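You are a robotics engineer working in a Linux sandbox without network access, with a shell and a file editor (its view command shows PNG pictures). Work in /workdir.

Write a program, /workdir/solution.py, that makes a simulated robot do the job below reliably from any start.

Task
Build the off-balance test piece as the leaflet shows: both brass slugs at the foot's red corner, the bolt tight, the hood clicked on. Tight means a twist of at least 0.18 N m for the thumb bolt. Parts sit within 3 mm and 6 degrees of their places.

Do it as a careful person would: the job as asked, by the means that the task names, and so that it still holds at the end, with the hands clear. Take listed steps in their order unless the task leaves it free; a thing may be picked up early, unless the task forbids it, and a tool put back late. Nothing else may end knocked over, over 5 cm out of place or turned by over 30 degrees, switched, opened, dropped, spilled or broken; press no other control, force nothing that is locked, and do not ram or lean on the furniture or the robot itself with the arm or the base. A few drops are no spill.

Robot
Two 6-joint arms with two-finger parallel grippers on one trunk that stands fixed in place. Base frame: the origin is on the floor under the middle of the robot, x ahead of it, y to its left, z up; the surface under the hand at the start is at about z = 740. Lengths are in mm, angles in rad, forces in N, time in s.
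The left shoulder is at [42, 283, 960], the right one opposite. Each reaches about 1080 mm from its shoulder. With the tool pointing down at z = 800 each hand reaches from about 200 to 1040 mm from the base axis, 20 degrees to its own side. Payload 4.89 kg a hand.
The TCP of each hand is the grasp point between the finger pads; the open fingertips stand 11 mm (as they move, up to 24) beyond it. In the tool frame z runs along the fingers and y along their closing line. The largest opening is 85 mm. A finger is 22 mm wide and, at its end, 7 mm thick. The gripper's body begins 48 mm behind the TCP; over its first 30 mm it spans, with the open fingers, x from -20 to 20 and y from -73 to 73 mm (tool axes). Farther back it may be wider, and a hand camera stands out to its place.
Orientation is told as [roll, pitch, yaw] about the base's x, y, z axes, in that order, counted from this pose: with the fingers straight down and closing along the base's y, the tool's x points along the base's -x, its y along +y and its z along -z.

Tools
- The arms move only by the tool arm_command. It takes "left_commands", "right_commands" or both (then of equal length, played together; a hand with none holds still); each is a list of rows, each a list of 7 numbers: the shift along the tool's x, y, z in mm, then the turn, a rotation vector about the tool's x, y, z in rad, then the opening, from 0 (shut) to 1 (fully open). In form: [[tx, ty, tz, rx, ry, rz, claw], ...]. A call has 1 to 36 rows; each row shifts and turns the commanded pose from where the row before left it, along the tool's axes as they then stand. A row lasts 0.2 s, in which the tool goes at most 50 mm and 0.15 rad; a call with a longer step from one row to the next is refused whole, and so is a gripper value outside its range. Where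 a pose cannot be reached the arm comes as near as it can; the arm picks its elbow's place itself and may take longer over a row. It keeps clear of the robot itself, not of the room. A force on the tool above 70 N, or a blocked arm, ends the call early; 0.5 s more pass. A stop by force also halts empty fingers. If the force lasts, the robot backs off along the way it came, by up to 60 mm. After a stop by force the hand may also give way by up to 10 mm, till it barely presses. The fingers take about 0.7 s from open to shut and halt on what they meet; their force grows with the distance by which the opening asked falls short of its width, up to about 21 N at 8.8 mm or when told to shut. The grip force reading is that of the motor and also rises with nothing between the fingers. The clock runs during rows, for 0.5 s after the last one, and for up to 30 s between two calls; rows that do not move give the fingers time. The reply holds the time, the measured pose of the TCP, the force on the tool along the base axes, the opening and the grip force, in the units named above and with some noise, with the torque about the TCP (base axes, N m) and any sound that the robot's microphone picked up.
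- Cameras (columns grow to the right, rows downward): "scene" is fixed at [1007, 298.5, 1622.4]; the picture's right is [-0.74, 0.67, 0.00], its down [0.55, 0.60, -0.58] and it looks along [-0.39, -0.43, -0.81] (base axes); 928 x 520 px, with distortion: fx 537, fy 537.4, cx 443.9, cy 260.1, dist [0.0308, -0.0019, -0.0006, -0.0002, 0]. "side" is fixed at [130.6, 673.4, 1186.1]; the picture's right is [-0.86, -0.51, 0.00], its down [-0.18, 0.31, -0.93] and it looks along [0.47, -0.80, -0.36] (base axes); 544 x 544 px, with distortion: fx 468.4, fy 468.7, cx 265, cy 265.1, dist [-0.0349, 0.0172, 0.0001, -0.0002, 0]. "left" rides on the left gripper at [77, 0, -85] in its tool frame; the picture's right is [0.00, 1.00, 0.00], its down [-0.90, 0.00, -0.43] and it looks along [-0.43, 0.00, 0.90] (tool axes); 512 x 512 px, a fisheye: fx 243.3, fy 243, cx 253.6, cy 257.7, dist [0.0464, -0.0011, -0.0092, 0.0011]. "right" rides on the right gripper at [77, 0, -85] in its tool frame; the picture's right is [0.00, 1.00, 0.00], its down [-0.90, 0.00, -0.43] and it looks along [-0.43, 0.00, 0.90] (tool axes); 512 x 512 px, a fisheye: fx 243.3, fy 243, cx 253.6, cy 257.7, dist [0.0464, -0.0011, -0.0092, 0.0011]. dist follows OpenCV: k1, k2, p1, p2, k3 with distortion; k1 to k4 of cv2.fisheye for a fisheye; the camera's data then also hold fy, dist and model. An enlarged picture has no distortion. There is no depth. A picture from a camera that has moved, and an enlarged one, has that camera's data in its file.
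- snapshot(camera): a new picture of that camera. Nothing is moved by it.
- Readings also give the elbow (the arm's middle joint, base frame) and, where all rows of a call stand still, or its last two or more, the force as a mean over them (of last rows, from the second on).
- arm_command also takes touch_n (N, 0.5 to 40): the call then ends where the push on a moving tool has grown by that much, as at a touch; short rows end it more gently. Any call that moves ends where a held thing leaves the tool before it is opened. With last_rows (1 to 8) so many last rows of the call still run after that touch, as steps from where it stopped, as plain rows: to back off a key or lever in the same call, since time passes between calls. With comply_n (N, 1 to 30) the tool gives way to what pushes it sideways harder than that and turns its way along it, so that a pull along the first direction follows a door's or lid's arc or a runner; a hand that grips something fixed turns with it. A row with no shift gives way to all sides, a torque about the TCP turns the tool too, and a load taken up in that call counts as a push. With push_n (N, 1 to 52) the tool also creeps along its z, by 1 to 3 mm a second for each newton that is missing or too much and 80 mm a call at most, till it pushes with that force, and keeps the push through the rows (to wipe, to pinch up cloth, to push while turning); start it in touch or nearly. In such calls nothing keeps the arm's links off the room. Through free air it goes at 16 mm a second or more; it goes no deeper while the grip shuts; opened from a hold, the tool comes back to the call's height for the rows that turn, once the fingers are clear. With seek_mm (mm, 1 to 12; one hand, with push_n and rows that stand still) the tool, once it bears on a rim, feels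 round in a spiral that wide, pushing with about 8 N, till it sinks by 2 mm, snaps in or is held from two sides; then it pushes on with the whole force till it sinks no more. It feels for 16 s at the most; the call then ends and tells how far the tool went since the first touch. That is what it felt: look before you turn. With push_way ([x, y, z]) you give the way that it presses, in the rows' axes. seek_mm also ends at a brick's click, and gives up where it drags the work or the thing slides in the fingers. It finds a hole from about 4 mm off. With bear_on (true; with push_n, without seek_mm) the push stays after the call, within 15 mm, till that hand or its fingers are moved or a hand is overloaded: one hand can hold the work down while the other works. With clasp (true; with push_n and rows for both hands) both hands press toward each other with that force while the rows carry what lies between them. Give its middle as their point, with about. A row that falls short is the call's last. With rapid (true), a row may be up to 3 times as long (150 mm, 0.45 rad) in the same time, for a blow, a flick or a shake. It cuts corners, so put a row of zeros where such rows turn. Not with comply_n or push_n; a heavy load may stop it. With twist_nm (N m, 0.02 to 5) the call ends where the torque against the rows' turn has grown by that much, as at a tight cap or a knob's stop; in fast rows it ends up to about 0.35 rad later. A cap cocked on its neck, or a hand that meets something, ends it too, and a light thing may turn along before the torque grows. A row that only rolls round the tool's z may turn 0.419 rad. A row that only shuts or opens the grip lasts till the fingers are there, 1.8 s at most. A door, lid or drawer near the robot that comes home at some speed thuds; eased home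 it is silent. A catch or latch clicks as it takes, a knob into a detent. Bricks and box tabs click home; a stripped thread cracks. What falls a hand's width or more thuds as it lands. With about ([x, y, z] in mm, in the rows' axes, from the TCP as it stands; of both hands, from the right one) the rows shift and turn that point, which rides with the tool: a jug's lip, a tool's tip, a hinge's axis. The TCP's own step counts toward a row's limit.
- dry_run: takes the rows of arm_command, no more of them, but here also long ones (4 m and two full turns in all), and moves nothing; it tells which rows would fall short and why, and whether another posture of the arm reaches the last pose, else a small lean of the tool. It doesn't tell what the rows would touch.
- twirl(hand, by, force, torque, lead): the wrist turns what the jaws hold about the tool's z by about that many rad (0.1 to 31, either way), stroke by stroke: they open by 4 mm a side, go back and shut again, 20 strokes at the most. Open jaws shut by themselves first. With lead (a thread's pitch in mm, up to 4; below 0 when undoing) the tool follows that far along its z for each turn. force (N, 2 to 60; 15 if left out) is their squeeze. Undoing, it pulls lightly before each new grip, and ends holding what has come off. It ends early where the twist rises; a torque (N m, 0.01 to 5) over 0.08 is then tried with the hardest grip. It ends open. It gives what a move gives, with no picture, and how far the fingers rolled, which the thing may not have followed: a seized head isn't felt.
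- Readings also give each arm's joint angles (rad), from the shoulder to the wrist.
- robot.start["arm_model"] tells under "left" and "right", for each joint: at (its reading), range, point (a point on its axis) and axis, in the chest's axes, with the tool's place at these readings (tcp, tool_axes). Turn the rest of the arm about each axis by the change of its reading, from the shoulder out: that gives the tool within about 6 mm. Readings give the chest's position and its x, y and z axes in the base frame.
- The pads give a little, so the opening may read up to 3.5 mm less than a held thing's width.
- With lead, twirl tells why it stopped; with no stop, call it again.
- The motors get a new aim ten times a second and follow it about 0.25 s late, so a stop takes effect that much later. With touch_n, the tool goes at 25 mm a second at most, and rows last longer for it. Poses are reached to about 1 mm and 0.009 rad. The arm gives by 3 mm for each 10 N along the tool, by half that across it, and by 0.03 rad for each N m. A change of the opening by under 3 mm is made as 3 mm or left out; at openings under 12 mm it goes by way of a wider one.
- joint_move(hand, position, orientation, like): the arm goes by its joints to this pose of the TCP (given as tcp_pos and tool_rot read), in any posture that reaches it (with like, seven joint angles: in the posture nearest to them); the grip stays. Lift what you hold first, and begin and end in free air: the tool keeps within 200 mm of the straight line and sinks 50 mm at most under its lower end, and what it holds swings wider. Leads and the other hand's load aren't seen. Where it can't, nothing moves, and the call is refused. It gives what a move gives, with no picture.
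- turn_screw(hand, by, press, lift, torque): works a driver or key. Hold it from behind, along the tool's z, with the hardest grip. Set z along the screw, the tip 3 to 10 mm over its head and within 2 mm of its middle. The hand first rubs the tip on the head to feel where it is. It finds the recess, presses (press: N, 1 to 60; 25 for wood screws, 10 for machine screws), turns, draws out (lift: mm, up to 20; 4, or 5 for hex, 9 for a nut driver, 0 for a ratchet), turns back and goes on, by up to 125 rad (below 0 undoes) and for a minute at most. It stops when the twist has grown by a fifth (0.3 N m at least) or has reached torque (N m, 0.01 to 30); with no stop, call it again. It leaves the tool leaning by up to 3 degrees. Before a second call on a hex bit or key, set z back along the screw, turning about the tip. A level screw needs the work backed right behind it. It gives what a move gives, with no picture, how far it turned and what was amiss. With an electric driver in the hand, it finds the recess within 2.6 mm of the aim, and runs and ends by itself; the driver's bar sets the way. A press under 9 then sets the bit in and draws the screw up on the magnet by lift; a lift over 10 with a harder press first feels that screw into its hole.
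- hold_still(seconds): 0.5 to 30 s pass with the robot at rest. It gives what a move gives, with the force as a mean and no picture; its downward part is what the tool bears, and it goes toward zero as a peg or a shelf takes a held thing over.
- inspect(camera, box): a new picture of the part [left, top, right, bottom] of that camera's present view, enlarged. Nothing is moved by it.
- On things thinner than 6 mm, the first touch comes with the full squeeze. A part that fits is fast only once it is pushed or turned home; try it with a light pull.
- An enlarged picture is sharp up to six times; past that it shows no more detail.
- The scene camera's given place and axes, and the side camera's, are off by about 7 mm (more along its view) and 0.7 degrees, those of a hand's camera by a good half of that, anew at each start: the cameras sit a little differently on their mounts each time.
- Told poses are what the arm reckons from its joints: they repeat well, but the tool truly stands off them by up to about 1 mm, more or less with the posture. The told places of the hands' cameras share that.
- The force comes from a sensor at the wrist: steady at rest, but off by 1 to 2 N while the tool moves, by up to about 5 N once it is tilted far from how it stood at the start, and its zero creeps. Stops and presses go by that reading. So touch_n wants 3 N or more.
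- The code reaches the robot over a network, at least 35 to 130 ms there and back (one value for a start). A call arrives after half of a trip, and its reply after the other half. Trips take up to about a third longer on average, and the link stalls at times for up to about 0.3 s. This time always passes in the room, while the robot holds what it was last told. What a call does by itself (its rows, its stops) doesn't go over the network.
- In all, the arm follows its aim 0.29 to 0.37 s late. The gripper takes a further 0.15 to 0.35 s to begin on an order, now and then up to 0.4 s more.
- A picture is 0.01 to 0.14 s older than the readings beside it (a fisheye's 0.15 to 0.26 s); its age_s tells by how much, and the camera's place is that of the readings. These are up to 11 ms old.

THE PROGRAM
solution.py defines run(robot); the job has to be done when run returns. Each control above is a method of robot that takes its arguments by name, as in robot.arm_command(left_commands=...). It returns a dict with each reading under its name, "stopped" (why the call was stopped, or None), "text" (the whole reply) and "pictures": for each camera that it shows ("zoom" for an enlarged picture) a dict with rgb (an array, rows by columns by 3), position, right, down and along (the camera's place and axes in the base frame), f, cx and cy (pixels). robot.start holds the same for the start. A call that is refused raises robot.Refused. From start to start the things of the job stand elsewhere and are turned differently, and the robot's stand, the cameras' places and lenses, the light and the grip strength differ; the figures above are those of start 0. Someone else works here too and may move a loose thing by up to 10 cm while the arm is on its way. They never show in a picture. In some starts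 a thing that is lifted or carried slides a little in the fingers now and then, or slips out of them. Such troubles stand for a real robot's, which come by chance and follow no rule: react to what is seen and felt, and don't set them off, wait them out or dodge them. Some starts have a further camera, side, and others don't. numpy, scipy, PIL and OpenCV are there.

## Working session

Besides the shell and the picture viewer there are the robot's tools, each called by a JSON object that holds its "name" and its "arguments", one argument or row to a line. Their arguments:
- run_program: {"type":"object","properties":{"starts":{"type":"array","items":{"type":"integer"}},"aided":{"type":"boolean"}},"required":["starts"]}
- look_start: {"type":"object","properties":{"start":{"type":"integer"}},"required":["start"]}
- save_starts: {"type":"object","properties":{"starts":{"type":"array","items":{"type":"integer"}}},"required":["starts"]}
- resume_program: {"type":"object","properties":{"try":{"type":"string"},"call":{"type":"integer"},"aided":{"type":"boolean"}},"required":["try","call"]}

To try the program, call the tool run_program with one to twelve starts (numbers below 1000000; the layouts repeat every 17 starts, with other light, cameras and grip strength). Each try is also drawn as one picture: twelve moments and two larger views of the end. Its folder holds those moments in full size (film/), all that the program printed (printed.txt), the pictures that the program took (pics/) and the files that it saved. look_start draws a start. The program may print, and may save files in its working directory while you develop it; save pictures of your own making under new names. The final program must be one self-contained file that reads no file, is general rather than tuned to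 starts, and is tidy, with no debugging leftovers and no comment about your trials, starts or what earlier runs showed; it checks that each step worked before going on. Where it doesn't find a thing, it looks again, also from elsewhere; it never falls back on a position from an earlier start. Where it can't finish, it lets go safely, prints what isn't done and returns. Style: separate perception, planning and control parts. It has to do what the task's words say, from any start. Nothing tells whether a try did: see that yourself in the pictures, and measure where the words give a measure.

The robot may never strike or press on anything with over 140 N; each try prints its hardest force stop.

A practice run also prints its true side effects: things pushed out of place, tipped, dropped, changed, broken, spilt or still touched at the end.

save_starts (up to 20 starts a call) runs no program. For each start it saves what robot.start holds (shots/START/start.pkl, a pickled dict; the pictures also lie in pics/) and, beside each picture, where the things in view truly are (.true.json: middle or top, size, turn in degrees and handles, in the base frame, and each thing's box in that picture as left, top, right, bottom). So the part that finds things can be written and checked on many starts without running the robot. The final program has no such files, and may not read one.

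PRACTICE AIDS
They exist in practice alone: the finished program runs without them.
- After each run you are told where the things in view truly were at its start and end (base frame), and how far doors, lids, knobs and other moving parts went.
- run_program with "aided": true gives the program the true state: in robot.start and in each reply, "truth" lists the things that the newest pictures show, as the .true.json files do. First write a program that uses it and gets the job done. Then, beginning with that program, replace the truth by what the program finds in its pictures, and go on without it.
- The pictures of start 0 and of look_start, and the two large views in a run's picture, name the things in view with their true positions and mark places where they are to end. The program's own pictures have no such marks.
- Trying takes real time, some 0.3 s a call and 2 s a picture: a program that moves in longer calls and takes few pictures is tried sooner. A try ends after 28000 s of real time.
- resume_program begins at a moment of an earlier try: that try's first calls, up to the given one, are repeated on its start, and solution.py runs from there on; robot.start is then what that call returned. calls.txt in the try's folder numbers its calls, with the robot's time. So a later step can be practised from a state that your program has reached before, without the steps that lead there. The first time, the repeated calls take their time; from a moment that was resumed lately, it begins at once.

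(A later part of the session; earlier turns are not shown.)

{"name": "run_program", "arguments": {
  "starts": [72,73,74,75,76,77,78,79,80,81,82,83],
  "aided": true
}}

```text
start 72: the program ran to its end; ended at 795 s after 279 calls; force stops 0; side effects: none; picture: runs/017_start72/film.png
truly, at the start (base frame, mm): brass slug middle [480.0, 113.0, 756.0], turned 122.0 degrees; aluminium slug middle [546.0, 251.0, 756.0], turned 17.0 degrees; aluminium slug middle [730.0, 250.0, 761.0], turned -90.0 degrees; brass slug middle [582.0, 316.0, 756.0], turned 86.0 degrees; green plastic slug middle [570.0, 183.0, 756.0], turned -159.0 degrees; green plastic slug middle [771.0, 90.0, 756.0], turned -143.0 degrees; slug carrier middle [842.0, 128.0, 759.0], turned 18.0 degrees; slug keeper middle [837.0, 250.0, 750.0], turned 91.0 degrees; six-sided sleeve middle [713.0, -42.0, 781.0], turned -38.0 degrees; end plate middle [644.0, -355.0, 751.0], turned -58.0 degrees; thumb bolt middle [883.0, -51.0, 748.0], turned -69.0 degrees; marker hood middle [663.0, -161.0, 753.0], turned 121.0 degrees; tennis ball middle [596.0, 429.0, 777.0], turned 56.0 degrees; small red dish middle [596.0, 429.0, 750.0], turned -124.0 degrees; test piece foot middle [695.0, 50.0, 762.0], turned -90.0 degrees
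truly, at the end (base frame, mm): brass slug middle [695.0, 34.0, 813.0], turned 41.0 degrees; aluminium slug middle [708.0, 57.0, 776.0], turned -168.0 degrees; aluminium slug middle [682.0, 57.0, 776.0], turned -122.0 degrees; brass slug middle [695.0, 34.0, 776.0], turned 12.0 degrees; green plastic slug middle [708.0, 57.0, 813.0], turned -149.0 degrees; green plastic slug middle [682.0, 57.0, 813.0], turned -137.0 degrees; slug carrier middle [695.0, 50.0, 796.0], turned 30.0 degrees; slug keeper middle [695.0, 50.0, 824.0], turned 150.0 degrees; six-sided sleeve middle [695.0, 50.0, 799.0], turned -30.0 degrees; end plate middle [695.0, 50.0, 845.0], turned -31.0 degrees; thumb bolt middle [695.0, 50.0, 821.0], turned 102.0 degrees; marker hood middle [695.0, 50.0, 862.0], turned -91.0 degrees; tennis ball middle [596.0, 429.0, 777.0], turned 56.0 degrees; small red dish middle [596.0, 429.0, 750.0], turned -124.0 degrees
137 injected drop of the aluminium slug
200 injected drop of the aluminium slug
794 The test piece is built.

start 73: the program ran to its end; ended at 968 s after 345 calls; force stops 0; side effects: none; picture: runs/017_start73/film.png
truly, at the start (base frame, mm): brass slug middle [608.0, 67.0, 756.0], turned -55.0 degrees; aluminium slug middle [660.0, 307.0, 756.0], turned -92.0 degrees; aluminium slug middle [730.0, 200.0, 761.0], turned -90.0 degrees; brass slug middle [796.0, 140.0, 756.0], turned 48.0 degrees; green plastic slug middle [581.0, 160.0, 756.0], turned -16.0 degrees; green plastic slug middle [770.0, 65.0, 756.0], turned 134.0 degrees; slug carrier middle [773.0, -38.0, 759.0], turned 91.0 degrees; slug keeper middle [805.0, 276.0, 750.0], turned 64.0 degrees; six-sided sleeve middle [725.0, -343.0, 781.0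], turned 67.0 degrees; end plate middle [902.0, -252.0, 751.0], turned -174.0 degrees; thumb bolt middle [743.0, -160.0, 748.0], turned 116.0 degrees; marker hood middle [531.0, -70.0, 753.0], turned -53.0 degrees; tennis ball middle [736.0, 406.0, 777.0], turned 92.0 degrees; small red dish middle [736.0, 406.0, 750.0], turned -88.0 degrees; test piece foot middle [695.0, 0.0, 762.0], turned -90.0 degrees
truly, at the end (base frame, mm): brass slug middle [695.0, -15.0, 776.0], turned -151.0 degrees; aluminium slug middle [709.0, 8.0, 776.0], turned -90.0 degrees; aluminium slug middle [682.0, 8.0, 776.0], turned 11.0 degrees; brass slug middle [695.0, -15.0, 813.0], turned -88.0 degrees; green plastic slug middle [682.0, 8.0, 813.0], turned -16.0 degrees; green plastic slug middle [708.0, 7.0, 813.0], turned 153.0 degrees; slug carrier middle [695.0, 0.0, 796.0], turned 150.0 degrees; slug keeper middle [695.0, 0.0, 824.0], turned 30.0 degrees; six-sided sleeve middle [695.0, 0.0, 799.0], turned 89.0 degrees; end plate middle [695.0, 0.0, 845.0], turned -151.0 degrees; thumb bolt middle [695.0, 0.0, 821.0], turned 169.0 degrees; marker hood middle [695.0, 0.0, 862.0], turned -91.0 degrees; tennis ball middle [736.0, 406.0, 777.0], turned 92.0 degrees; small red dish middle [736.0, 406.0, 750.0], turned -88.0 degrees
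139 injected drop of the aluminium slug
183 injected drop of the aluminium slug
262 the aluminium slug is not in the fingers
361 injected drop of the brass slug
494 the brass slug is not in the fingers
968 The test piece is built.

start 74: the program ran to its end; ended at 985 s after 345 calls; force stops 0; side effects: none; picture: runs/017_start74/film.png
truly, at the start (base frame, mm): brass slug middle [590.0, 114.0, 756.0], turned 76.0 degrees; aluminium slug middle [557.0, 149.0, 756.0], turned -84.0 degrees; aluminium slug middle [730.0, 200.0, 761.0], turned -90.0 degrees; brass slug middle [730.0, 250.0, 761.0], turned -90.0 degrees; green plastic slug middle [589.0, 155.0, 756.0], turned 10.0 degrees; green plastic slug middle [730.0, 150.0, 761.0], turned -90.0 degrees; slug carrier middle [576.0, -23.0, 759.0], turned 11.0 degrees; slug keeper middle [815.0, 277.0, 750.0], turned 179.0 degrees; six-sided sleeve middle [616.0, -121.0, 781.0], turned 149.0 degrees; end plate middle [853.0, 89.0, 751.0], turned 8.0 degrees; thumb bolt middle [839.0, -4.0, 748.0], turned 140.0 degrees; marker hood middle [723.0, -269.0, 753.0], turned -75.0 degrees; tennis ball middle [587.0, 383.0, 777.0], turned 125.0 degrees; small red dish middle [587.0, 383.0, 750.0], turned -55.0 degrees; test piece foot middle [695.0, 0.0, 762.0], turned -90.0 degrees
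truly, at the end (base frame, mm): brass slug middle [695.0, -15.0, 813.0], turned 0.0 degrees; aluminium slug middle [682.0, 8.0, 776.0], turned -88.0 degrees; aluminium slug middle [709.0, 7.0, 776.0], turned -106.0 degrees; brass slug middle [695.0, -15.0, 776.0], turned -162.0 degrees; green plastic slug middle [682.0, 8.0, 813.0], turned 84.0 degrees; green plastic slug middle [709.0, 8.0, 813.0], turned -96.0 degrees; slug carrier middle [695.0, 0.0, 796.0], turned 30.0 degrees; slug keeper middle [695.0, 0.0, 824.0], turned 150.0 degrees; six-sided sleeve middle [695.0, 0.0, 799.0], turned 149.0 degrees; end plate middle [695.0, 0.0, 845.0], turned -31.0 degrees; thumb bolt middle [695.0, 0.0, 821.0], turned 79.0 degrees; marker hood middle [695.0, 0.0, 862.0], turned -91.0 degrees; tennis ball middle [587.0, 383.0, 777.0], turned 125.0 degrees; small red dish middle [587.0, 383.0, 750.0], turned -55.0 degrees
142 injected drop of the aluminium slug
285 injected drop of the green slug
510 the end plate is not where it was
546 the end plate is not in the fingers
706 injected drop of the bolt
985 The test piece is built.

start 75: the program ran to its end; ended at 916 s after 310 calls; force stops 0; side effects: none; picture: runs/017_start75/film.png
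truly, at the start (base frame, mm): brass slug middle [558.0, 44.0, 756.0], turned -180.0 degrees; aluminium slug middle [475.0, 110.0, 756.0], turned 135.0 degrees; aluminium slug middle [839.0, -13.0, 756.0], turned -130.0 degrees; brass slug middle [773.0, 77.0, 756.0], turned -48.0 degrees; green plastic slug middle [630.0, 100.0, 761.0], turned -90.0 degrees; green plastic slug middle [717.0, 50.0, 756.0], turned 38.0 degrees; slug carrier middle [750.0, -111.0, 759.0], turned -37.0 degrees; slug keeper middle [753.0, -13.0, 750.0], turned -103.0 degrees; six-sided sleeve middle [581.0, -445.0, 781.0], turned -137.0 degrees; end plate middle [542.0, -111.0, 751.0], turned -108.0 degrees; thumb bolt middle [664.0, -236.0, 748.0], turned 150.0 degrees; marker hood middle [419.0, -262.0, 753.0], turned -173.0 degrees; test piece foot middle [645.0, -100.0, 762.0], turned -90.0 degrees; tennis ball middle [762.0, 245.0, 777.0], turned 93.0 degrees; small red dish middle [762.0, 245.0, 750.0], turned -87.0 degrees
truly, at the end (base frame, mm): brass slug middle [646.0, -115.0, 813.0], turned -83.0 degrees; aluminium slug middle [659.0, -92.0, 776.0], turned -88.0 degrees; aluminium slug middle [632.0, -93.0, 776.0], turned -120.0 degrees; brass slug middle [645.0, -115.0, 776.0], turned -136.0 degrees; green plastic slug middle [632.0, -93.0, 813.0], turned -111.0 degrees; green plastic slug middle [659.0, -93.0, 813.0], turned 26.0 degrees; slug carrier middle [645.0, -100.0, 796.0], turned -90.0 degrees; slug keeper middle [645.0, -100.0, 824.0], turned -90.0 degrees; six-sided sleeve middle [646.0, -100.0, 799.0], turned -91.0 degrees; end plate middle [645.0, -100.0, 845.0], turned -91.0 degrees; thumb bolt middle [645.0, -100.0, 821.0], turned 146.0 degrees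; marker hood middle [645.0, -100.0, 862.0], turned -91.0 degrees
140 injected drop of the aluminium slug
201 injected drop of the aluminium slug
284 injected drop of the aluminium slug
490 there is no way to take hold of the carrier
916 The test piece is built.

start 76: the program ran to its end; ended at 772 s after 275 calls; force stops 0; side effects: none; picture: runs/017_start76/film.png
truly, at the start (base frame, mm): brass slug middle [461.0, -36.0, 756.0], turned 84.0 degrees; aluminium slug middle [376.0, 117.0, 756.0], turned 65.0 degrees; aluminium slug middle [630.0, 200.0, 761.0], turned -90.0 degrees; brass slug middle [630.0, 250.0, 761.0], turned -90.0 degrees; green plastic slug middle [580.0, 200.0, 761.0], turned -90.0 degrees; green plastic slug middle [731.0, 34.0, 756.0], turned -29.0 degrees; slug carrier middle [740.0, 283.0, 759.0], turned 37.0 degrees; slug keeper middle [747.0, 171.0, 750.0], turned 163.0 degrees; six-sided sleeve middle [729.0, -378.0, 781.0], turned -64.0 degrees; end plate middle [798.0, -4.0, 751.0], turned -20.0 degrees; thumb bolt middle [817.0, -243.0, 748.0], turned -49.0 degrees; marker hood middle [377.0, -162.0, 753.0], turned -42.0 degrees; tennis ball middle [459.0, 349.0, 777.0], turned 70.0 degrees; test piece foot middle [595.0, 0.0, 762.0], turned -90.0 degrees; small red dish middle [459.0, 349.0, 750.0], turned -110.0 degrees
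truly, at the end (base frame, mm): brass slug middle [595.0, -15.0, 813.0], turned 19.0 degrees; aluminium slug middle [608.0, 8.0, 776.0], turned 54.0 degrees; aluminium slug middle [582.0, 8.0, 776.0], turned -68.0 degrees; brass slug middle [595.0, -15.0, 776.0], turned -171.0 degrees; green plastic slug middle [582.0, 8.0, 813.0], turned -70.0 degrees; green plastic slug middle [609.0, 8.0, 813.0], turned -37.0 degrees; slug carrier middle [595.0, 0.0, 796.0], turned 29.0 degrees; slug keeper middle [595.0, 0.0, 824.0], turned 149.0 degrees; six-sided sleeve middle [595.0, 0.0, 799.0], turned -31.0 degrees; end plate middle [595.0, 0.0, 845.0], turned -31.0 degrees; thumb bolt middle [595.0, 0.0, 821.0], turned -73.0 degrees; marker hood middle [595.0, 0.0, 862.0], turned -91.0 degrees; tennis ball middle [459.0, 349.0, 777.0], turned 70.0 degrees; small red dish middle [459.0, 349.0, 750.0], turned -110.0 degrees
139 injected drop of the aluminium slug
247 injected drop of the brass slug
329 injected drop of the brass slug
772 The test piece is built.

start 77: the program ran to its end; ended at 886 s after 306 calls; force stops 0; side effects: none; picture: runs/017_start77/film.png
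truly, at the start (base frame, mm): brass slug middle [562.0, -53.0, 756.0], turned 23.0 degrees; aluminium slug middle [510.0, 74.0, 756.0], turned -156.0 degrees; aluminium slug middle [680.0, 100.0, 761.0], turned -90.0 degrees; brass slug middle [680.0, 150.0, 761.0], turned -90.0 degrees; green plastic slug middle [565.0, 50.0, 756.0], turned -63.0 degrees; green plastic slug middle [602.0, -19.0, 756.0], turned -139.0 degrees; slug carrier middle [808.0, 6.0, 759.0], turned 2.0 degrees; slug keeper middle [856.0, 159.0, 750.0], turned 177.0 degrees; six-sided sleeve middle [890.0, -230.0, 781.0], turned -135.0 degrees; end plate middle [774.0, -92.0, 751.0], turned 139.0 degrees; thumb bolt middle [697.0, -281.0, 748.0], turned 110.0 degrees; marker hood middle [523.0, -423.0, 753.0], turned -179.0 degrees; tennis ball middle [525.0, 271.0, 777.0], turned 99.0 degrees; small red dish middle [525.0, 271.0, 750.0], turned -81.0 degrees; test piece foot middle [645.0, -100.0, 762.0], turned -90.0 degrees
truly, at the end (base frame, mm): brass slug middle [645.0, -115.0, 776.0], turned 104.0 degrees; aluminium slug middle [632.0, -92.0, 776.0], turned -22.0 degrees; aluminium slug middle [658.0, -92.0, 776.0], turned -55.0 degrees; brass slug middle [645.0, -114.0, 813.0], turned -172.0 degrees; green plastic slug middle [632.0, -92.0, 813.0], turned -66.0 degrees; green plastic slug middle [658.0, -92.0, 813.0], turned -95.0 degrees; slug carrier middle [645.0, -99.0, 796.0], turned -90.0 degrees; slug keeper middle [645.0, -100.0, 824.0], turned 150.0 degrees; six-sided sleeve middle [645.0, -100.0, 799.0], turned -91.0 degrees; end plate middle [645.0, -100.0, 845.0], turned 89.0 degrees; thumb bolt middle [645.0, -100.0, 821.0], turned 63.0 degrees; marker hood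 middle [645.0, -100.0, 862.0], turned -92.0 degrees; tennis ball middle [525.0, 271.0, 777.0], turned 99.0 degrees; small red dish middle [525.0, 271.0, 750.0], turned -81.0 degrees
148 injected drop of the aluminium slug
199 injected drop of the aluminium slug
626 injected drop of the bolt
886 The test piece is built.

start 78: the program ran to its end; ended at 1025 s after 351 calls; force stops 0; side effects: none; picture: runs/017_start78/film.png
truly, at the start (base frame, mm): brass slug middle [689.0, -82.0, 756.0], turned -56.0 degrees; aluminium slug middle [602.0, 119.0, 756.0], turned 129.0 degrees; aluminium slug middle [730.0, 50.0, 761.0], turned -90.0 degrees; brass slug middle [754.0, 127.0, 756.0], turned -101.0 degrees; green plastic slug middle [626.0, 28.0, 756.0], turned 60.0 degrees; green plastic slug middle [816.0, -105.0, 756.0], turned 94.0 degrees; slug carrier middle [777.0, -246.0, 759.0], turned -132.0 degrees; slug keeper middle [822.0, 74.0, 750.0], turned -131.0 degrees; six-sided sleeve middle [683.0, -550.0, 781.0], turned -7.0 degrees; end plate middle [680.0, -329.0, 751.0], turned -115.0 degrees; thumb bolt middle [763.0, -384.0, 748.0], turned -94.0 degrees; marker hood middle [636.0, -437.0, 753.0], turned 13.0 degrees; tennis ball middle [640.0, 219.0, 777.0], turned 91.0 degrees; small red dish middle [640.0, 219.0, 750.0], turned -89.0 degrees; test piece foot middle [695.0, -150.0, 762.0], turned -90.0 degrees
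truly, at the end (base frame, mm): brass slug middle [695.0, -165.0, 776.0], turned 135.0 degrees; aluminium slug middle [682.0, -142.0, 776.0], turned 43.0 degrees; aluminium slug middle [708.0, -142.0, 776.0], turned 48.0 degrees; brass slug middle [696.0, -165.0, 813.0], turned 174.0 degrees; green plastic slug middle [682.0, -142.0, 813.0], turned -76.0 degrees; green plastic slug middle [898.0, -186.0, 747.0], turned -4.0 degrees; slug carrier middle [695.0, -150.0, 796.0], turned -90.0 degrees; slug keeper middle [695.0, -149.0, 824.0], turned -90.0 degrees; six-sided sleeve middle [695.0, -150.0, 799.0], turned 30.0 degrees; end plate middle [695.0, -150.0, 845.0], turned -91.0 degrees; thumb bolt middle [695.0, -150.0, 821.0], turned -148.0 degrees; marker hood middle [695.0, -150.0, 862.0], turned -90.0 degrees
142 injected drop of the aluminium slug
293 the carrier is not where it was
378 injected drop of the green slug
435 injected drop of the green slug
564 the green slug does not go into its place
773 the bolt is not in the fingers
1025 The test piece is built.

start 79: the program ran to its end; ended at 765 s after 264 calls; force stops 0; side effects: none; picture: runs/017_start79/film.png
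truly, at the start (base frame, mm): brass slug middle [436.0, 33.0, 756.0], turned -159.0 degrees; aluminium slug middle [600.0, 236.0, 756.0], turned -47.0 degrees; aluminium slug middle [726.0, 47.0, 756.0], turned -28.0 degrees; brass slug middle [788.0, 196.0, 756.0], turned 116.0 degrees; green plastic slug middle [630.0, 200.0, 761.0], turned -90.0 degrees; green plastic slug middle [813.0, 75.0, 756.0], turned 156.0 degrees; slug carrier middle [803.0, 302.0, 759.0], turned -53.0 degrees; slug keeper middle [875.0, 66.0, 750.0], turned 68.0 degrees; six-sided sleeve middle [684.0, -216.0, 781.0], turned -132.0 degrees; end plate middle [657.0, -112.0, 751.0], turned -142.0 degrees; thumb bolt middle [799.0, -26.0, 748.0], turned 22.0 degrees; marker hood middle [720.0, -314.0, 753.0], turned 177.0 degrees; tennis ball middle [589.0, 372.0, 777.0], turned 77.0 degrees; small red dish middle [589.0, 372.0, 750.0], turned -103.0 degrees; test piece foot middle [645.0, 0.0, 762.0], turned -90.0 degrees
truly, at the end (base frame, mm): brass slug middle [644.0, -15.0, 813.0], turned 126.0 degrees; aluminium slug middle [658.0, 7.0, 776.0], turned -108.0 degrees; aluminium slug middle [631.0, 7.0, 776.0], turned 163.0 degrees; brass slug middle [645.0, -16.0, 776.0], turned 42.0 degrees; green plastic slug middle [631.0, 7.0, 813.0], turned -73.0 degrees; green plastic slug middle [658.0, 8.0, 813.0], turned 157.0 degrees; slug carrier middle [645.0, 0.0, 796.0], turned -90.0 degrees; slug keeper middle [645.0, 0.0, 824.0], turned 150.0 degrees; six-sided sleeve middle [645.0, 0.0, 799.0], turned -150.0 degrees; end plate middle [645.0, 0.0, 845.0], turned -151.0 degrees; thumb bolt middle [645.0, 0.0, 821.0], turned 163.0 degrees; marker hood middle [645.0, 0.0, 862.0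], turned -91.0 degrees; tennis ball middle [589.0, 372.0, 777.0], turned 77.0 degrees; small red dish middle [589.0, 372.0, 750.0], turned -103.0 degrees
141 injected drop of the aluminium slug
188 injected drop of the aluminium slug
765 The test piece is built.

start 80: the program ran to its end; ended at 1193 s after 502 calls; force stops 0; side effects: none; picture: runs/017_start80/film.png
truly, at the start (base frame, mm): brass slug middle [647.0, -52.0, 756.0], turned -93.0 degrees; aluminium slug middle [502.0, 207.0, 756.0], turned -11.0 degrees; aluminium slug middle [716.0, 8.0, 756.0], turned -161.0 degrees; brass slug middle [712.0, 179.0, 756.0], turned -9.0 degrees; green plastic slug middle [451.0, 197.0, 756.0], turned 79.0 degrees; green plastic slug middle [562.0, 25.0, 747.0], turned -89.0 degrees; slug carrier middle [748.0, -154.0, 759.0], turned -139.0 degrees; slug keeper middle [779.0, 119.0, 750.0], turned -55.0 degrees; six-sided sleeve middle [517.0, -159.0, 781.0], turned -45.0 degrees; end plate middle [577.0, -410.0, 751.0], turned 23.0 degrees; thumb bolt middle [702.0, -247.0, 751.0], turned -10.0 degrees; marker hood middle [402.0, -191.0, 753.0], turned -92.0 degrees; test piece foot middle [545.0, -50.0, 762.0], turned -90.0 degrees; tennis ball middle [421.0, 326.0, 777.0], turned 94.0 degrees; small red dish middle [421.0, 326.0, 750.0], turned -86.0 degrees
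truly, at the end (base frame, mm): brass slug middle [545.0, -65.0, 813.0], turned 4.0 degrees; aluminium slug middle [532.0, -43.0, 776.0], turned 136.0 degrees; aluminium slug middle [558.0, -43.0, 776.0], turned -133.0 degrees; brass slug middle [545.0, -66.0, 776.0], turned -84.0 degrees; green plastic slug middle [558.0, -42.0, 813.0], turned 56.0 degrees; green plastic slug middle [531.0, -43.0, 813.0], turned 42.0 degrees; slug carrier middle [545.0, -50.0, 796.0], turned -90.0 degrees; slug keeper middle [545.0, -50.0, 824.0], turned -90.0 degrees; six-sided sleeve middle [545.0, -50.0, 799.0], turned -30.0 degrees; end plate middle [545.0, -50.0, 845.0], turned 29.0 degrees; thumb bolt middle [545.0, -50.0, 821.0], turned -139.0 degrees; marker hood middle [545.0, -50.0, 862.0], turned -91.0 degrees; tennis ball middle [421.0, 326.0, 777.0], turned 94.0 degrees; small red dish middle [421.0, 326.0, 750.0], turned -86.0 degrees
141 injected drop of the aluminium slug
532 injected drop of the bolt
577 injected drop of the bolt
714 the bolt does not go into its place
835 the bolt does not go into its place
958 the bolt does not go into its place
1193 The test piece is built.

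start 81: the program ran to its end; ended at 670 s after 237 calls; force stops 0; side effects: none; picture: runs/017_start81/film.png
truly, at the start (base frame, mm): brass slug middle [439.0, 1.0, 756.0], turned -108.0 degrees; aluminium slug middle [498.0, 114.0, 756.0], turned 177.0 degrees; aluminium slug middle [630.0, 150.0, 761.0], turned -90.0 degrees; brass slug middle [746.0, 81.0, 756.0], turned 168.0 degrees; green plastic slug middle [580.0, 150.0, 761.0], turned -90.0 degrees; green plastic slug middle [495.0, 25.0, 756.0], turned -172.0 degrees; slug carrier middle [468.0, -80.0, 759.0], turned 70.0 degrees; slug keeper middle [691.0, -3.0, 750.0], turned 81.0 degrees; six-sided sleeve middle [754.0, -99.0, 781.0], turned -140.0 degrees; end plate middle [560.0, -218.0, 751.0], turned 65.0 degrees; thumb bolt middle [651.0, -301.0, 748.0], turned -122.0 degrees; marker hood middle [509.0, -351.0, 753.0], turned 178.0 degrees; tennis ball middle [672.0, 310.0, 777.0], turned 72.0 degrees; small red dish middle [672.0, 310.0, 750.0], turned -108.0 degrees; test piece foot middle [595.0, -50.0, 762.0], turned -90.0 degrees
truly, at the end (base frame, mm): brass slug middle [439.0, 1.0, 756.0], turned -108.0 degrees; aluminium slug middle [608.0, -42.0, 776.0], turned 138.0 degrees; aluminium slug middle [596.0, -202.0, 747.0], turned 54.0 degrees; brass slug middle [746.0, 81.0, 756.0], turned 168.0 degrees; green plastic slug middle [580.0, 150.0, 761.0], turned -90.0 degrees; green plastic slug middle [495.0, 25.0, 756.0], turned -172.0 degrees; slug carrier middle [468.0, -80.0, 759.0], turned 70.0 degrees; slug keeper middle [691.0, -3.0, 750.0], turned 81.0 degrees; six-sided sleeve middle [754.0, -99.0, 781.0], turned -140.0 degrees; end plate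 middle [560.0, -218.0, 751.0], turned 66.0 degrees; thumb bolt middle [651.0, -301.0, 748.0], turned -122.0 degrees; marker hood middle [509.0, -351.0, 753.0], turned 178.0 degrees; tennis ball middle [672.0, 310.0, 777.0], turned 72.0 degrees; small red dish middle [672.0, 310.0, 750.0], turned -108.0 degrees
135 injected drop of the aluminium slug
199 injected drop of the aluminium slug
314 there is no way to take hold of the aluminium slug
335 there is no way to take hold of the aluminium slug
438 there is no way to take hold of the aluminium slug
636 Stopped: the aluminium slug is not to be found.
670 Not done: second aluminium slug in the foot, brass slug in the foot, carrier, first green slug in the carrier, second green slug in the carrier, brass slug in the carrier, keeper, sleeve, end plate, bolt in its hole, bolt tight, hood clicked on.

start 82: the program ran to its end; ended at 977 s after 342 calls; force stops 0; side effects: none; picture: runs/017_start82/film.png
truly, at the start (base frame, mm): brass slug middle [651.0, -11.0, 756.0], turned 154.0 degrees; aluminium slug middle [490.0, 140.0, 756.0], turned 41.0 degrees; aluminium slug middle [730.0, 50.0, 761.0], turned -90.0 degrees; brass slug middle [848.0, 112.0, 756.0], turned -134.0 degrees; green plastic slug middle [546.0, 2.0, 756.0], turned -160.0 degrees; green plastic slug middle [730.0, 0.0, 761.0], turned -90.0 degrees; slug carrier middle [842.0, -48.0, 759.0], turned 46.0 degrees; slug keeper middle [941.0, -33.0, 750.0], turned 86.0 degrees; six-sided sleeve middle [769.0, -413.0, 781.0], turned -133.0 degrees; end plate middle [808.0, -156.0, 751.0], turned 134.0 degrees; thumb bolt middle [918.0, -339.0, 748.0], turned 35.0 degrees; marker hood middle [612.0, -379.0, 753.0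], turned 37.0 degrees; test piece foot middle [695.0, -150.0, 762.0], turned -90.0 degrees; tennis ball middle [805.0, 205.0, 777.0], turned 82.0 degrees; small red dish middle [805.0, 205.0, 750.0], turned -98.0 degrees
truly, at the end (base frame, mm): brass slug middle [695.0, -165.0, 776.0], turned -159.0 degrees; aluminium slug middle [708.0, -143.0, 776.0], turned -7.0 degrees; aluminium slug middle [682.0, -142.0, 776.0], turned -80.0 degrees; brass slug middle [694.0, -166.0, 813.0], turned 47.0 degrees; green plastic slug middle [708.0, -143.0, 813.0], turned -172.0 degrees; green plastic slug middle [682.0, -143.0, 813.0], turned -91.0 degrees; slug carrier middle [695.0, -150.0, 796.0], turned 30.0 degrees; slug keeper middle [695.0, -150.0, 824.0], turned 30.0 degrees; six-sided sleeve middle [695.0, -150.0, 799.0], turned -91.0 degrees; end plate middle [695.0, -150.0, 845.0], turned -151.0 degrees; thumb bolt middle [695.0, -150.0, 821.0], turned 146.0 degrees; marker hood middle [695.0, -150.0, 862.0], turned -91.0 degrees
141 injected drop of the aluminium slug
182 injected drop of the aluminium slug
395 injected drop of the brass slug
977 The test piece is built.

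start 83: the program ran to its end; ended at 815 s after 281 calls; force stops 0; side effects: none; picture: runs/017_start83/film.png
truly, at the start (base frame, mm): brass slug middle [407.0, 101.0, 756.0], turned -137.0 degrees; aluminium slug middle [445.0, 155.0, 756.0], turned 170.0 degrees; aluminium slug middle [630.0, 200.0, 761.0], turned -90.0 degrees; brass slug middle [630.0, 250.0, 761.0], turned -90.0 degrees; green plastic slug middle [430.0, 198.0, 756.0], turned -127.0 degrees; green plastic slug middle [630.0, 150.0, 761.0], turned -90.0 degrees; slug carrier middle [647.0, -109.0, 759.0], turned 98.0 degrees; slug keeper middle [755.0, 110.0, 750.0], turned -155.0 degrees; six-sided sleeve middle [732.0, -423.0, 781.0], turned -5.0 degrees; end plate middle [494.0, -55.0, 751.0], turned 65.0 degrees; thumb bolt middle [559.0, -205.0, 748.0], turned -142.0 degrees; marker hood middle [453.0, -204.0, 753.0], turned -56.0 degrees; tennis ball middle [596.0, 384.0, 777.0], turned 53.0 degrees; small red dish middle [596.0, 384.0, 750.0], turned -127.0 degrees; test piece foot middle [595.0, 0.0, 762.0], turned -90.0 degrees
truly, at the end (base frame, mm): brass slug middle [595.0, -15.0, 776.0], turned 141.0 degrees; aluminium slug middle [609.0, 8.0, 776.0], turned -176.0 degrees; aluminium slug middle [582.0, 8.0, 776.0], turned 88.0 degrees; brass slug middle [596.0, -15.0, 813.0], turned -166.0 degrees; green plastic slug middle [609.0, 8.0, 813.0], turned -135.0 degrees; green plastic slug middle [583.0, 8.0, 813.0], turned -82.0 degrees; slug carrier middle [595.0, 0.0, 796.0], turned 150.0 degrees; slug keeper middle [595.0, 0.0, 824.0], turned 150.0 degrees; six-sided sleeve middle [595.0, 0.0, 799.0], turned 29.0 degrees; end plate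 middle [595.0, 0.0, 845.0], turned 89.0 degrees; thumb bolt middle [595.0, 0.0, 821.0], turned 167.0 degrees; marker hood middle [595.0, 0.0, 862.0], turned -90.0 degrees; tennis ball middle [596.0, 384.0, 777.0], turned 53.0 degrees; small red dish middle [596.0, 384.0, 750.0], turned -127.0 degrees
138 injected drop of the aluminium slug
200 injected drop of the aluminium slug
280 the aluminium slug is not where it was
479 injected drop of the keeper
815 The test piece is built.
```

```bash
cd /workdir && awk '$1>430 && $1<625' runs/017_start78/log.txt | grep -vE "^ *[0-9.]+ +[lr] " | cut -c1-230; echo; awk '$1>560 && $1<590' runs/017_start78/log.txt | cut -c1-200
```

```text
 430.9 INJECT drop at row 7 of 12
 435.1 !! injected drop of the green slug
 438.2   shot 57 confirm
 438.2 SITS True green slug 0.44 [ 44.  95. 100.] [-0.6  0.2 -0.4 -0.2 -0.1 -0.7]
 438.2 ==== STEP green slug
 438.2 PLAN green slug [635.4 -12.6 747.2] right table [550. -60. 740.] w 14 tilts 45 45 q7 [99.2  6.7]
 448.3   shot 58 look_closely
 448.3 REFINE green slug 0.65 [-0.2 -0.6 -0.   0.   0.  -0.8] tilt 90.0
 448.3 TRUE [635.4 -13.  747.2] [([635.0, -14.0, 747.0], 45.0, 90), ([697.0, -148.0, 822.0], 119.0, 89)]
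 448.3 PLAN green slug [635.4 -13.  747.2] right table [550. -60. 740.] w 14 tilts 45 45 q7 [98.1  6.7]
 461.9   shot 59 hover
 461.9 INHAND green slug [-0.2 -0.   0.6 -0.  -0.1  0. ] edges 0.64
 461.9 GOAL [ 0.  0.  0.  0.  0. -0.]
 465.6 LOWER True [-0.  -1.3  0.2 -0.1 -0.4  0.2]
 468.6 PLAN green slug [550. -60. 756.] right final w 14 tilts 0 0 q7 [6.4 2.3]
 471.9   shot 60 look_closely
 471.9 REFINE green slug 0.73 [-0.2 -0.4 -0.   0.  -0.   0.5] tilt 0.0
 471.9 TRUE [549.8 -60.4 756. ] [([550.0, -61.0, 756.0], -56.0, 0), ([697.0, -148.0, 822.0], 119.0, 89)]
 471.9 PLAN green slug [549.8 -60.4 756. ] right final w 14 tilts 0 0 q7 [6.9 2.3]
 480.2   shot 61 hover
 480.2 INHAND green slug [ 0.2  0.1  0.1 -0.   0.2 -0. ] edges 0.38
 480.2 GOAL [-0.1 -0.1  0.  -0.   0.   0.1]
 506.2 LOWER False [ 1.3  1.1 12.3 -0.7 -0.7  1.6]
 508.7   shot 62 hover
 508.7 INHAND green slug [ 0.2  0.1  0.3 -0.1  0.1 -0. ] edges 0.43
 508.7 GOAL [ 0.7  0.4  0.  -0.   0.  -0.7]
 534.8 LOWER False [ 0.8 -1.3 12.1  0.3 -0.7 -0.2]
 537.4   shot 63 hover
 537.4 INHAND green slug [-0.1  0.2 -0.3 -0.1 -0.1 -0. ] edges 0.53
 537.4 GOAL [ 1.3 -0.2  0.  -0.   0.  -0.2]
 563.7 LOWER False [ 1.2  0.6 12.6 -0.3 -0.5  1.3]
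 563.7 !! the green slug does not go into its place
 567.5   shot 64 hover
 567.5 INHAND green slug [-0.1  0.2  1.  -0.1  0.1 -0. ] edges 0.54
 567.5 GOAL [ 0.  0.  0. -0. -0.  0.]
 571.1 LOWER True [ 0.1  0.1  0.2 -0.1  0.1  0.2]
 574.1 PLAN green slug [549.8 -60.4 756. ] right final w 14 tilts 0 0 q7 [6.9 2.3]
 576.4   shot 65 look_closely
 576.4 REFINE green slug 0.74 [ -0.2  -0.2  -0.   -0.   -0.  -11. ] tilt 0.0
 576.4 TRUE [549.6 -60.6 756. ] [([549.0, -61.0, 756.0], -58.0, 0), ([701.0, -148.0, 822.0], 137.0, 90)]
 576.4 PLAN green slug [549.6 -60.6 756. ] right final w 14 tilts 0 0 q7 [11.   2.3]
 585.1   shot 66 hover
 585.1 INHAND green slug [ 0.   0.1  0.1 -0.  -0.  -0. ] edges 0.35
 585.1 GOAL [ 1.1  0.4  0.  -0.   0.  -0.3]
 611.2 LOWER False [ 0.6 -1.7 11.2 -0.5 -1.   0.9]
 613.8   shot 67 hover
 613.8 INHAND green slug [-0.   0.   1.1 -0.  -0.1  0. ] edges 0.33
 613.8 GOAL [ 1.  -0.6  0.   0.   0.  -0.2]

 562.6     r 3 {'push_n': 8, 'seek_mm': 3} [ 685.2 -140.1  852.7] F [-5.3, -0.8, 8.8] Tz 0.01 w 13.7  ['the right tool went since the first touch: [1.1, 1.2, 0.3]']
 563.7     r 7 {'touch_n': 6, 'comply_n': 3} [ 684.8 -140.3  852.8] F [-1.6, -1.2, 0.8] Tz 0.0 w 13.7 row 3 (right TOUCH 
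 563.7 LOWER False [ 1.2  0.6 12.6 -0.3 -0.5  1.3]
 563.7 !! the green slug does not go into its place
 567.5     r 15  [550.7 -59.6 798.4] F [-0.1, 0.1, 0.1] Tz 0.01 w 13.7  
 567.5   shot 64 hover
 567.5 INHAND green slug [-0.1  0.2  1.  -0.1  0.1 -0. ] edges 0.54
 567.5 GOAL [ 0.  0.  0. -0. -0.  0.]
 569.0     r 3  [550.2 -60.4 798.5] F [-0.4, 0.2, -0.4] Tz -0.02 w 13.7  
 571.1     r 7 {'touch_n': 6} [550.3 -60.1 784.8] F [-0.5, 0.1, 0.3] Tz 0.02 w 13.7 row 7 (right TOUCH 
 571.1 LOWER True [ 0.1  0.1  0.2 -0.1  0.1  0.2]
 572.6     r 1  [550.2 -60.1 784.8] F [-0.5, -0.1, -0.1] Tz 0.02 w 26.6  
 574.1     r 4  [550.2 -60.3 829.5] F [-0.6, 0.1, -0.6] Tz 0.0 w 26.6  
 574.1 PLAN green slug [549.8 -60.4 756. ] right final w 14 tilts 0 0 q7 [6.9 2.3]
 576.4     r 7  [550.6 -60.2 828.5] F [-0.7, -0.2, 0.0] Tz 0.01 w 26.6  
 576.4   shot 65 look_closely
 576.4 REFINE green slug 0.74 [ -0.2  -0.2  -0.   -0.   -0.  -11. ] tilt 0.0
 576.4 TRUE [549.6 -60.6 756. ] [([549.0, -61.0, 756.0], -58.0, 0), ([701.0, -148.0, 822.0], 137.0, 90)]
 576.4 PLAN green slug [549.6 -60.6 756. ] right final w 14 tilts 0 0 q7 [11.   2.3]
 580.0     r 12 {'touch_n': 5} [549.5 -59.9 783.6] F [-0.5, -0.1, -0.1] Tz 0.02 w 26.6  
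 581.5     r 1  [549.5 -59.9 783.6] F [-0.4, -0.1, 0.3] Tz 0.03 w 13.7  
 585.1     r 14  [ 681.9 -140.5  887.6] F [-0.4, -0.3, -0.2] Tz 0.0 w 13.7  
 585.1   shot 66 hover
 585.1 INHAND green slug [ 0.   0.1  0.1 -0.  -0.  -0. ] edges 0.35
 585.1 GOAL [ 1.1  0.4  0.  -0.   0.  -0.3]
 586.6     r 3  [ 683.5 -140.3  887.6] F [-0.7, 0.4, 0.1] Tz 0.02 w 13.7  
```

```bash
cd /workdir && awk '$1>625 && $1<720' runs/017_start78/log.txt | grep -E "SITS|LOWER|STEP|TRUE" | cut -c1-200; cat t/h3.py; python t/h3.py 017_start78 57 61 66 69; grep -h SITS runs/01[3457]*/log.txt | grep slug | awk '{print $3,$4,$6}' | sort | awk '{k=$1" "$2; a[k]=a[k]" "$3} END{for(k in a) print k,a[k]}' | cut -c1-260
```

```text
 639.5 LOWER True [-0.   0.2 -1.1  0.3 -0.3  2.3]
 642.7 SITS True green slug 0.66 [ 66.  95. 100.] [-0.2  0.2  0.3 -0.   0.2  0.5]
 642.7 ==== STEP brass slug
 653.1 TRUE [753.9 128.  756. ] [([696.0, -165.0, 776.0], 137.0, 0), ([754.0, 127.0, 756.0], -101.0, 0)]
 670.5 LOWER True [ 0.3  0.6  0.5  0.1 -0.1 -0.2]
 673.6 SITS True brass slug 0.64 [ 64.  46. 100.] [ 0.5  0.7 -0.7  0.1  0.1 -0.2]
 673.6 ==== STEP keeper
 677.7 TRUE [822.6  74.4 749.4] [([822.0, 74.0, 750.0], -131.0, 0)]
 692.6 LOWER True [ 0.  -0.2 -0.5  0.  -0.1  0.1]
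 695.8 SITS True keeper 0.69 [ 69.  70. 100.] [ 0.4  0.8  0.3  0.1 -0.1  0.5]
 695.8 ==== STEP sleeve
 705.8 TRUE [ 683.8 -549.9  781.3] [([683.0, -550.0, 781.0], -7.0, 0)]
from common import *
run=sys.argv[1]; S=shots(run); ims=[label(cv2.imdecode(S[int(i)]['rgb'],1)[...,::-1].copy(),i+' '+S[int(i)]['tag']) for i in sys.argv[2:]]
while len(ims)%3: ims.append(ims[0]*0)
cv2.imwrite('/workdir/pics/m.png',np.vstack([np.hstack(ims[i:i+3]) for i in range(0,len(ims),3)]))
True aluminium  0.66 0.66 0.66 0.66 0.66 0.67 0.67 0.67 0.68 0.68 0.68 0.68 0.68 0.68 0.68 0.68 0.68 0.68 0.68 0.68 0.68 0.68 0.68 0.68 0.69 0.69 0.69 0.69 0.69 0.69 0.69 0.69 0.69 0.69 0.69 0.69 0.70 0.70 0.70 0.70 0.70 0.70 0.70 0.70 0.70 0.70 0.70 0.70 0.70
False aluminium  -0.00 0.00 0.01 0.03 0.03 0.03 0.03 0.03 0.04 0.04 0.05 0.05 0.05 0.06 0.06 0.08 0.08 0.10 0.10 0.10 0.11 0.11 0.13 0.14 0.14 0.15 0.15 0.16 0.18 0.23
False green  0.00 0.00 0.02 0.02 0.61
False brass  0.00 0.00 0.00 0.00 0.01 0.02 0.61
True green  0.37 0.44 0.62 0.62 0.63 0.63 0.63 0.63 0.63 0.64 0.64 0.64 0.64 0.64 0.64 0.65 0.65 0.65 0.65 0.65 0.65 0.65 0.65 0.65 0.65 0.66 0.66 0.66 0.66 0.66 0.66 0.66 0.66 0.66 0.66 0.66 0.66 0.66 0.66 0.66 0.67 0.67 0.67 0.67 0.67 0.67 0.67 0.68 0.68 0.6
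True brass  0.47 0.58 0.58 0.59 0.59 0.59 0.59 0.59 0.60 0.60 0.60 0.60 0.60 0.61 0.61 0.61 0.61 0.61 0.61 0.61 0.62 0.62 0.62 0.62 0.62 0.62 0.62 0.62 0.62 0.63 0.63 0.63 0.63 0.63 0.63 0.63 0.63 0.63 0.64 0.64 0.64 0.64 0.64 0.65 0.65 0.66 0.66 0.67 0.67 0.6
```

View /workdir/pics/m.png

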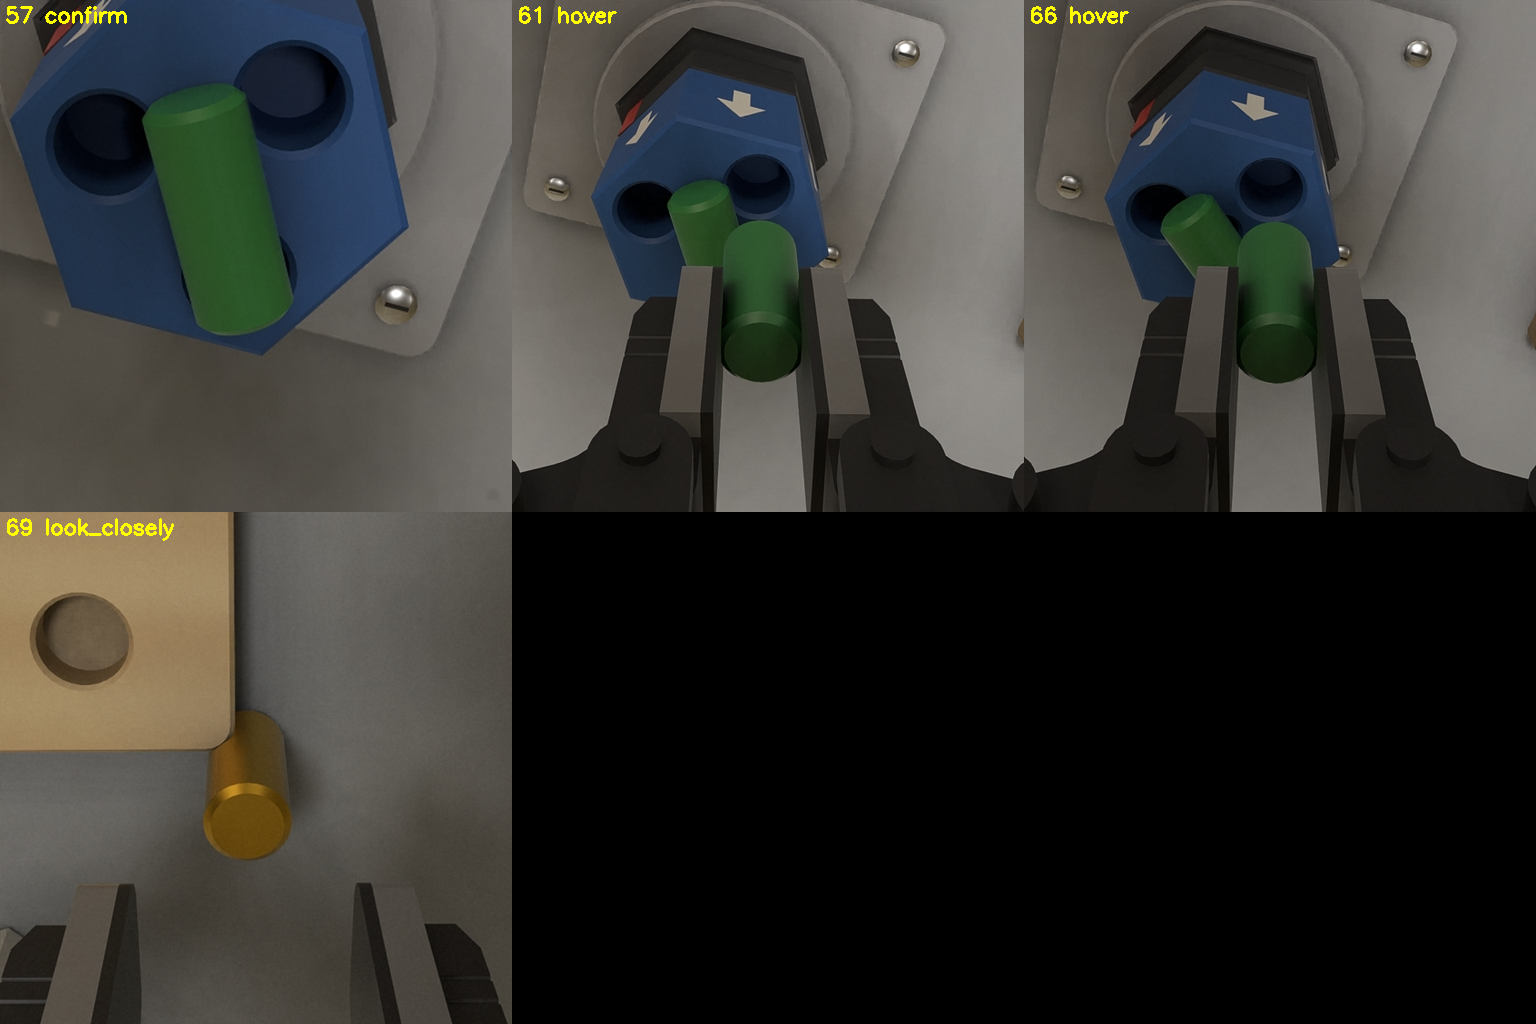

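```bash
cd /workdir && awk '$1>195' runs/017_start81/log.txt | grep -vE "^ *[0-9.]+ +[lr] " | grep -v "shot.*survey" | cut -c1-150 | head -40; for k in carrier keeper sleeve end bolt hood; do echo $k $(grep -h "SITS" runs/01[3457]*/log.txt | grep " $k" | sed -E 's/.*SITS (T|F)[a-z]* [a-z ]+ (-?[0-9.]+) .*/\1\2/' | sort | uniq -c | awk '{printf "%s*%s ",$2,$1}'); done; grep -B1 -E "SITS True [a-z ]+ 0\.[34]" runs/01[3457]*/log.txt | grep -v bolt | cut -c1-120 | tail -20
```

```text
 198.8 !! injected drop of the aluminium slug
 201.6   shot 31 confirm
 201.6 SITS False aluminium slug 0.15 [ 15.  70. 100.] [-0.  -0.3  0.2  0.1 -0.  -0. ]
 206.0   shot 32 confirm
 211.1   shot 33 confirm
 216.2   shot 34 confirm
 216.2 SITS False aluminium slug 0.03 [  3.  75. 100.] [-0.9 -0.1  1.2 -0.4  0.1  0.1]
 226.2   shot 35 look_round
 231.6   shot 36 look_round
 236.8   shot 37 look_round
 236.8 STOCK missing [] alu[ 596 -199  747]90 alu[564  40 747]90 gre[580 150 761]0 gre[495  26 756]0 bra[440   1 756]0 bra[746  81 756]0 bol[ 652 -303
 236.8 PLAN aluminium slug [563.6  40.  747.2] left table [470. 120. 740.] w 14 tilts 45 45 q7 [ 25.1 -10.7]
 259.3   shot 38 look_closely
 259.3 REFINE aluminium slug 0.84 [ 0.2 -0.1 -0.  -0.   0.  -0.3] tilt 90.0
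 259.3 TRUE [563.8  39.8 747.2] [([564.0, 40.0, 747.0], 108.0, 90), ([596.0, -202.0, 747.0], 54.0, 90)]
 259.3 PLAN aluminium slug [563.8  39.8 747.2] left table [470. 120. 740.] w 14 tilts 45 45 q7 [ 24.9 -10.7]
 274.1   shot 39 hover
 274.1 INHAND aluminium slug [-1.4 -0.   2.5  0.  -0.1 -0. ] edges 0.58
 274.1 GOAL [0. 0. 0. 0. 0. 0.]
 277.9 LOWER True [-0.5 -0.  -0.7 -0.  -0.   0.1]
 280.6 PLAN aluminium slug [470. 120. 756.] left final w 14 tilts 0 0 q7 [-9.1 -0.7]
 284.0   shot 40 look_closely
 284.0 REFINE aluminium slug 0.56 [-2.3  1.  -0.  -0.  -0.  -1.7] tilt 0.0
 284.0 TRUE [467.7 121.  756. ] [([468.0, 121.0, 756.0], 136.0, 0), ([596.0, -202.0, 747.0], 54.0, 90)]
 284.0 PLAN aluminium slug [467.7 121.  756. ] left final w 14 tilts 0 0 q7 [-10.8  -0.7]
 292.3   shot 41 hover
 292.3 INHAND aluminium slug [-0.   0.  -0.2 -0.   0.1 -0. ] edges 0.40
 292.3 GOAL [ 0.1  0.1  0.  -0.   0.  -0. ]
 297.6 LOWER True [-0.1 -0.1  0.2  0.1 -0.1 -0.2]
 300.2   shot 42 confirm
 300.2 SITS True aluminium slug 0.67 [ 67.  95. 100.] [ 0.   0.2 -0.   0.1  0.2  0.2]
 300.2 ==== STEP aluminium slug
 300.2 PLAN aluminium slug [ 596.5 -199.1  747.2] right table [ 448.  -213.9  747.2] w 32.0 tilts 0 0 q7 [44.7 17.4]
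 313.5   shot 43 look_closely
 313.5 REFINE aluminium slug 0.77 [-1.  -3.3 -0.  -0.  -0.  -0.9] tilt 90.0
 313.5 TRUE [ 595.6 -202.2  747.2] [([608.0, -42.0, 776.0], 138.0, 0), ([596.0, -202.0, 747.0], 54.0, 90)]
 313.5 !! there is no way to take hold of the aluminium slug
 324.5   shot 44 look_round
 329.9   shot 45 look_round
 335.2   shot 46 look_round
carrier F0.00*6 T0.64*4 T0.65*2 T0.66*5 T0.67*10 T0.68*6 T0.69*5
keeper F0.00*1 F0.01*1 F0.63*1 T0.53*1 T0.57*1 T0.60*1 T0.63*1 T0.65*1 T0.66*4 T0.67*9 T0.68*7 T0.69*7
sleeve F0.02*2 T0.68*1 T0.70*2 T0.71*1 T0.72*3 T0.73*1 T0.74*2 T0.75*1 T0.76*6 T0.77*3 T0.78*7 T0.79*3 T0.80*2
end F0.01*2 T0.56*1 T0.57*12 T0.58*15 T0.59*4
bolt T0.44*2 T0.46*1 T0.47*5 T0.48*8 T0.49*2 T0.50*10 T0.51*2 T0.52*1 T0.53*1 T0.71*2 T0.72*1 T0.73*5 T0.74*3 T0.75*9 T0.76*8 T0.77*3 T0.78*1
hood F0.00*1 F0.01*1 F0.21*1 F0.26*1 T0.59*1 T0.60*1 T0.61*1 T0.62*1 T0.63*1 T0.68*1 T0.70*2 T0.72*2 T0.74*1 T0.75*3 T0.76*7 T0.77*8 T0.78*2
runs/015_start61/log.txt- 791.7   shot 99 confirm
--
runs/015_start62/log.txt- 260.4   shot 39 confirm
runs/015_start62/log.txt: 260.4 SITS True green slug 0.37 [ 37.  92. 100.] [ 0.7 -0.3  0.3 -0.   0.   0.8]
--
runs/015_start62/log.txt- 341.6   shot 48 confirm
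runs/015_start62/log.txt: 341.6 SITS True brass slug 0.47 [ 47.  63. 100.] [ 1.5 -1.4  0.  -0.2 -0.   0. ]
--
runs/015_start62/log.txt- 568.1   shot 67 confirm
--
runs/017_start72/log.txt- 597.9   shot 76 confirm
--
runs/017_start75/log.txt- 722.1   shot 82 confirm
--
runs/017_start78/log.txt- 438.2   shot 57 confirm
runs/017_start78/log.txt: 438.2 SITS True green slug 0.44 [ 44.  95. 100.] [-0.6  0.2 -0.4 -0.2 -0.1 -0.7]
--
runs/017_start78/log.txt- 830.6   shot 88 confirm
--
runs/017_start80/log.txt-1001.1   shot 85 confirm
```

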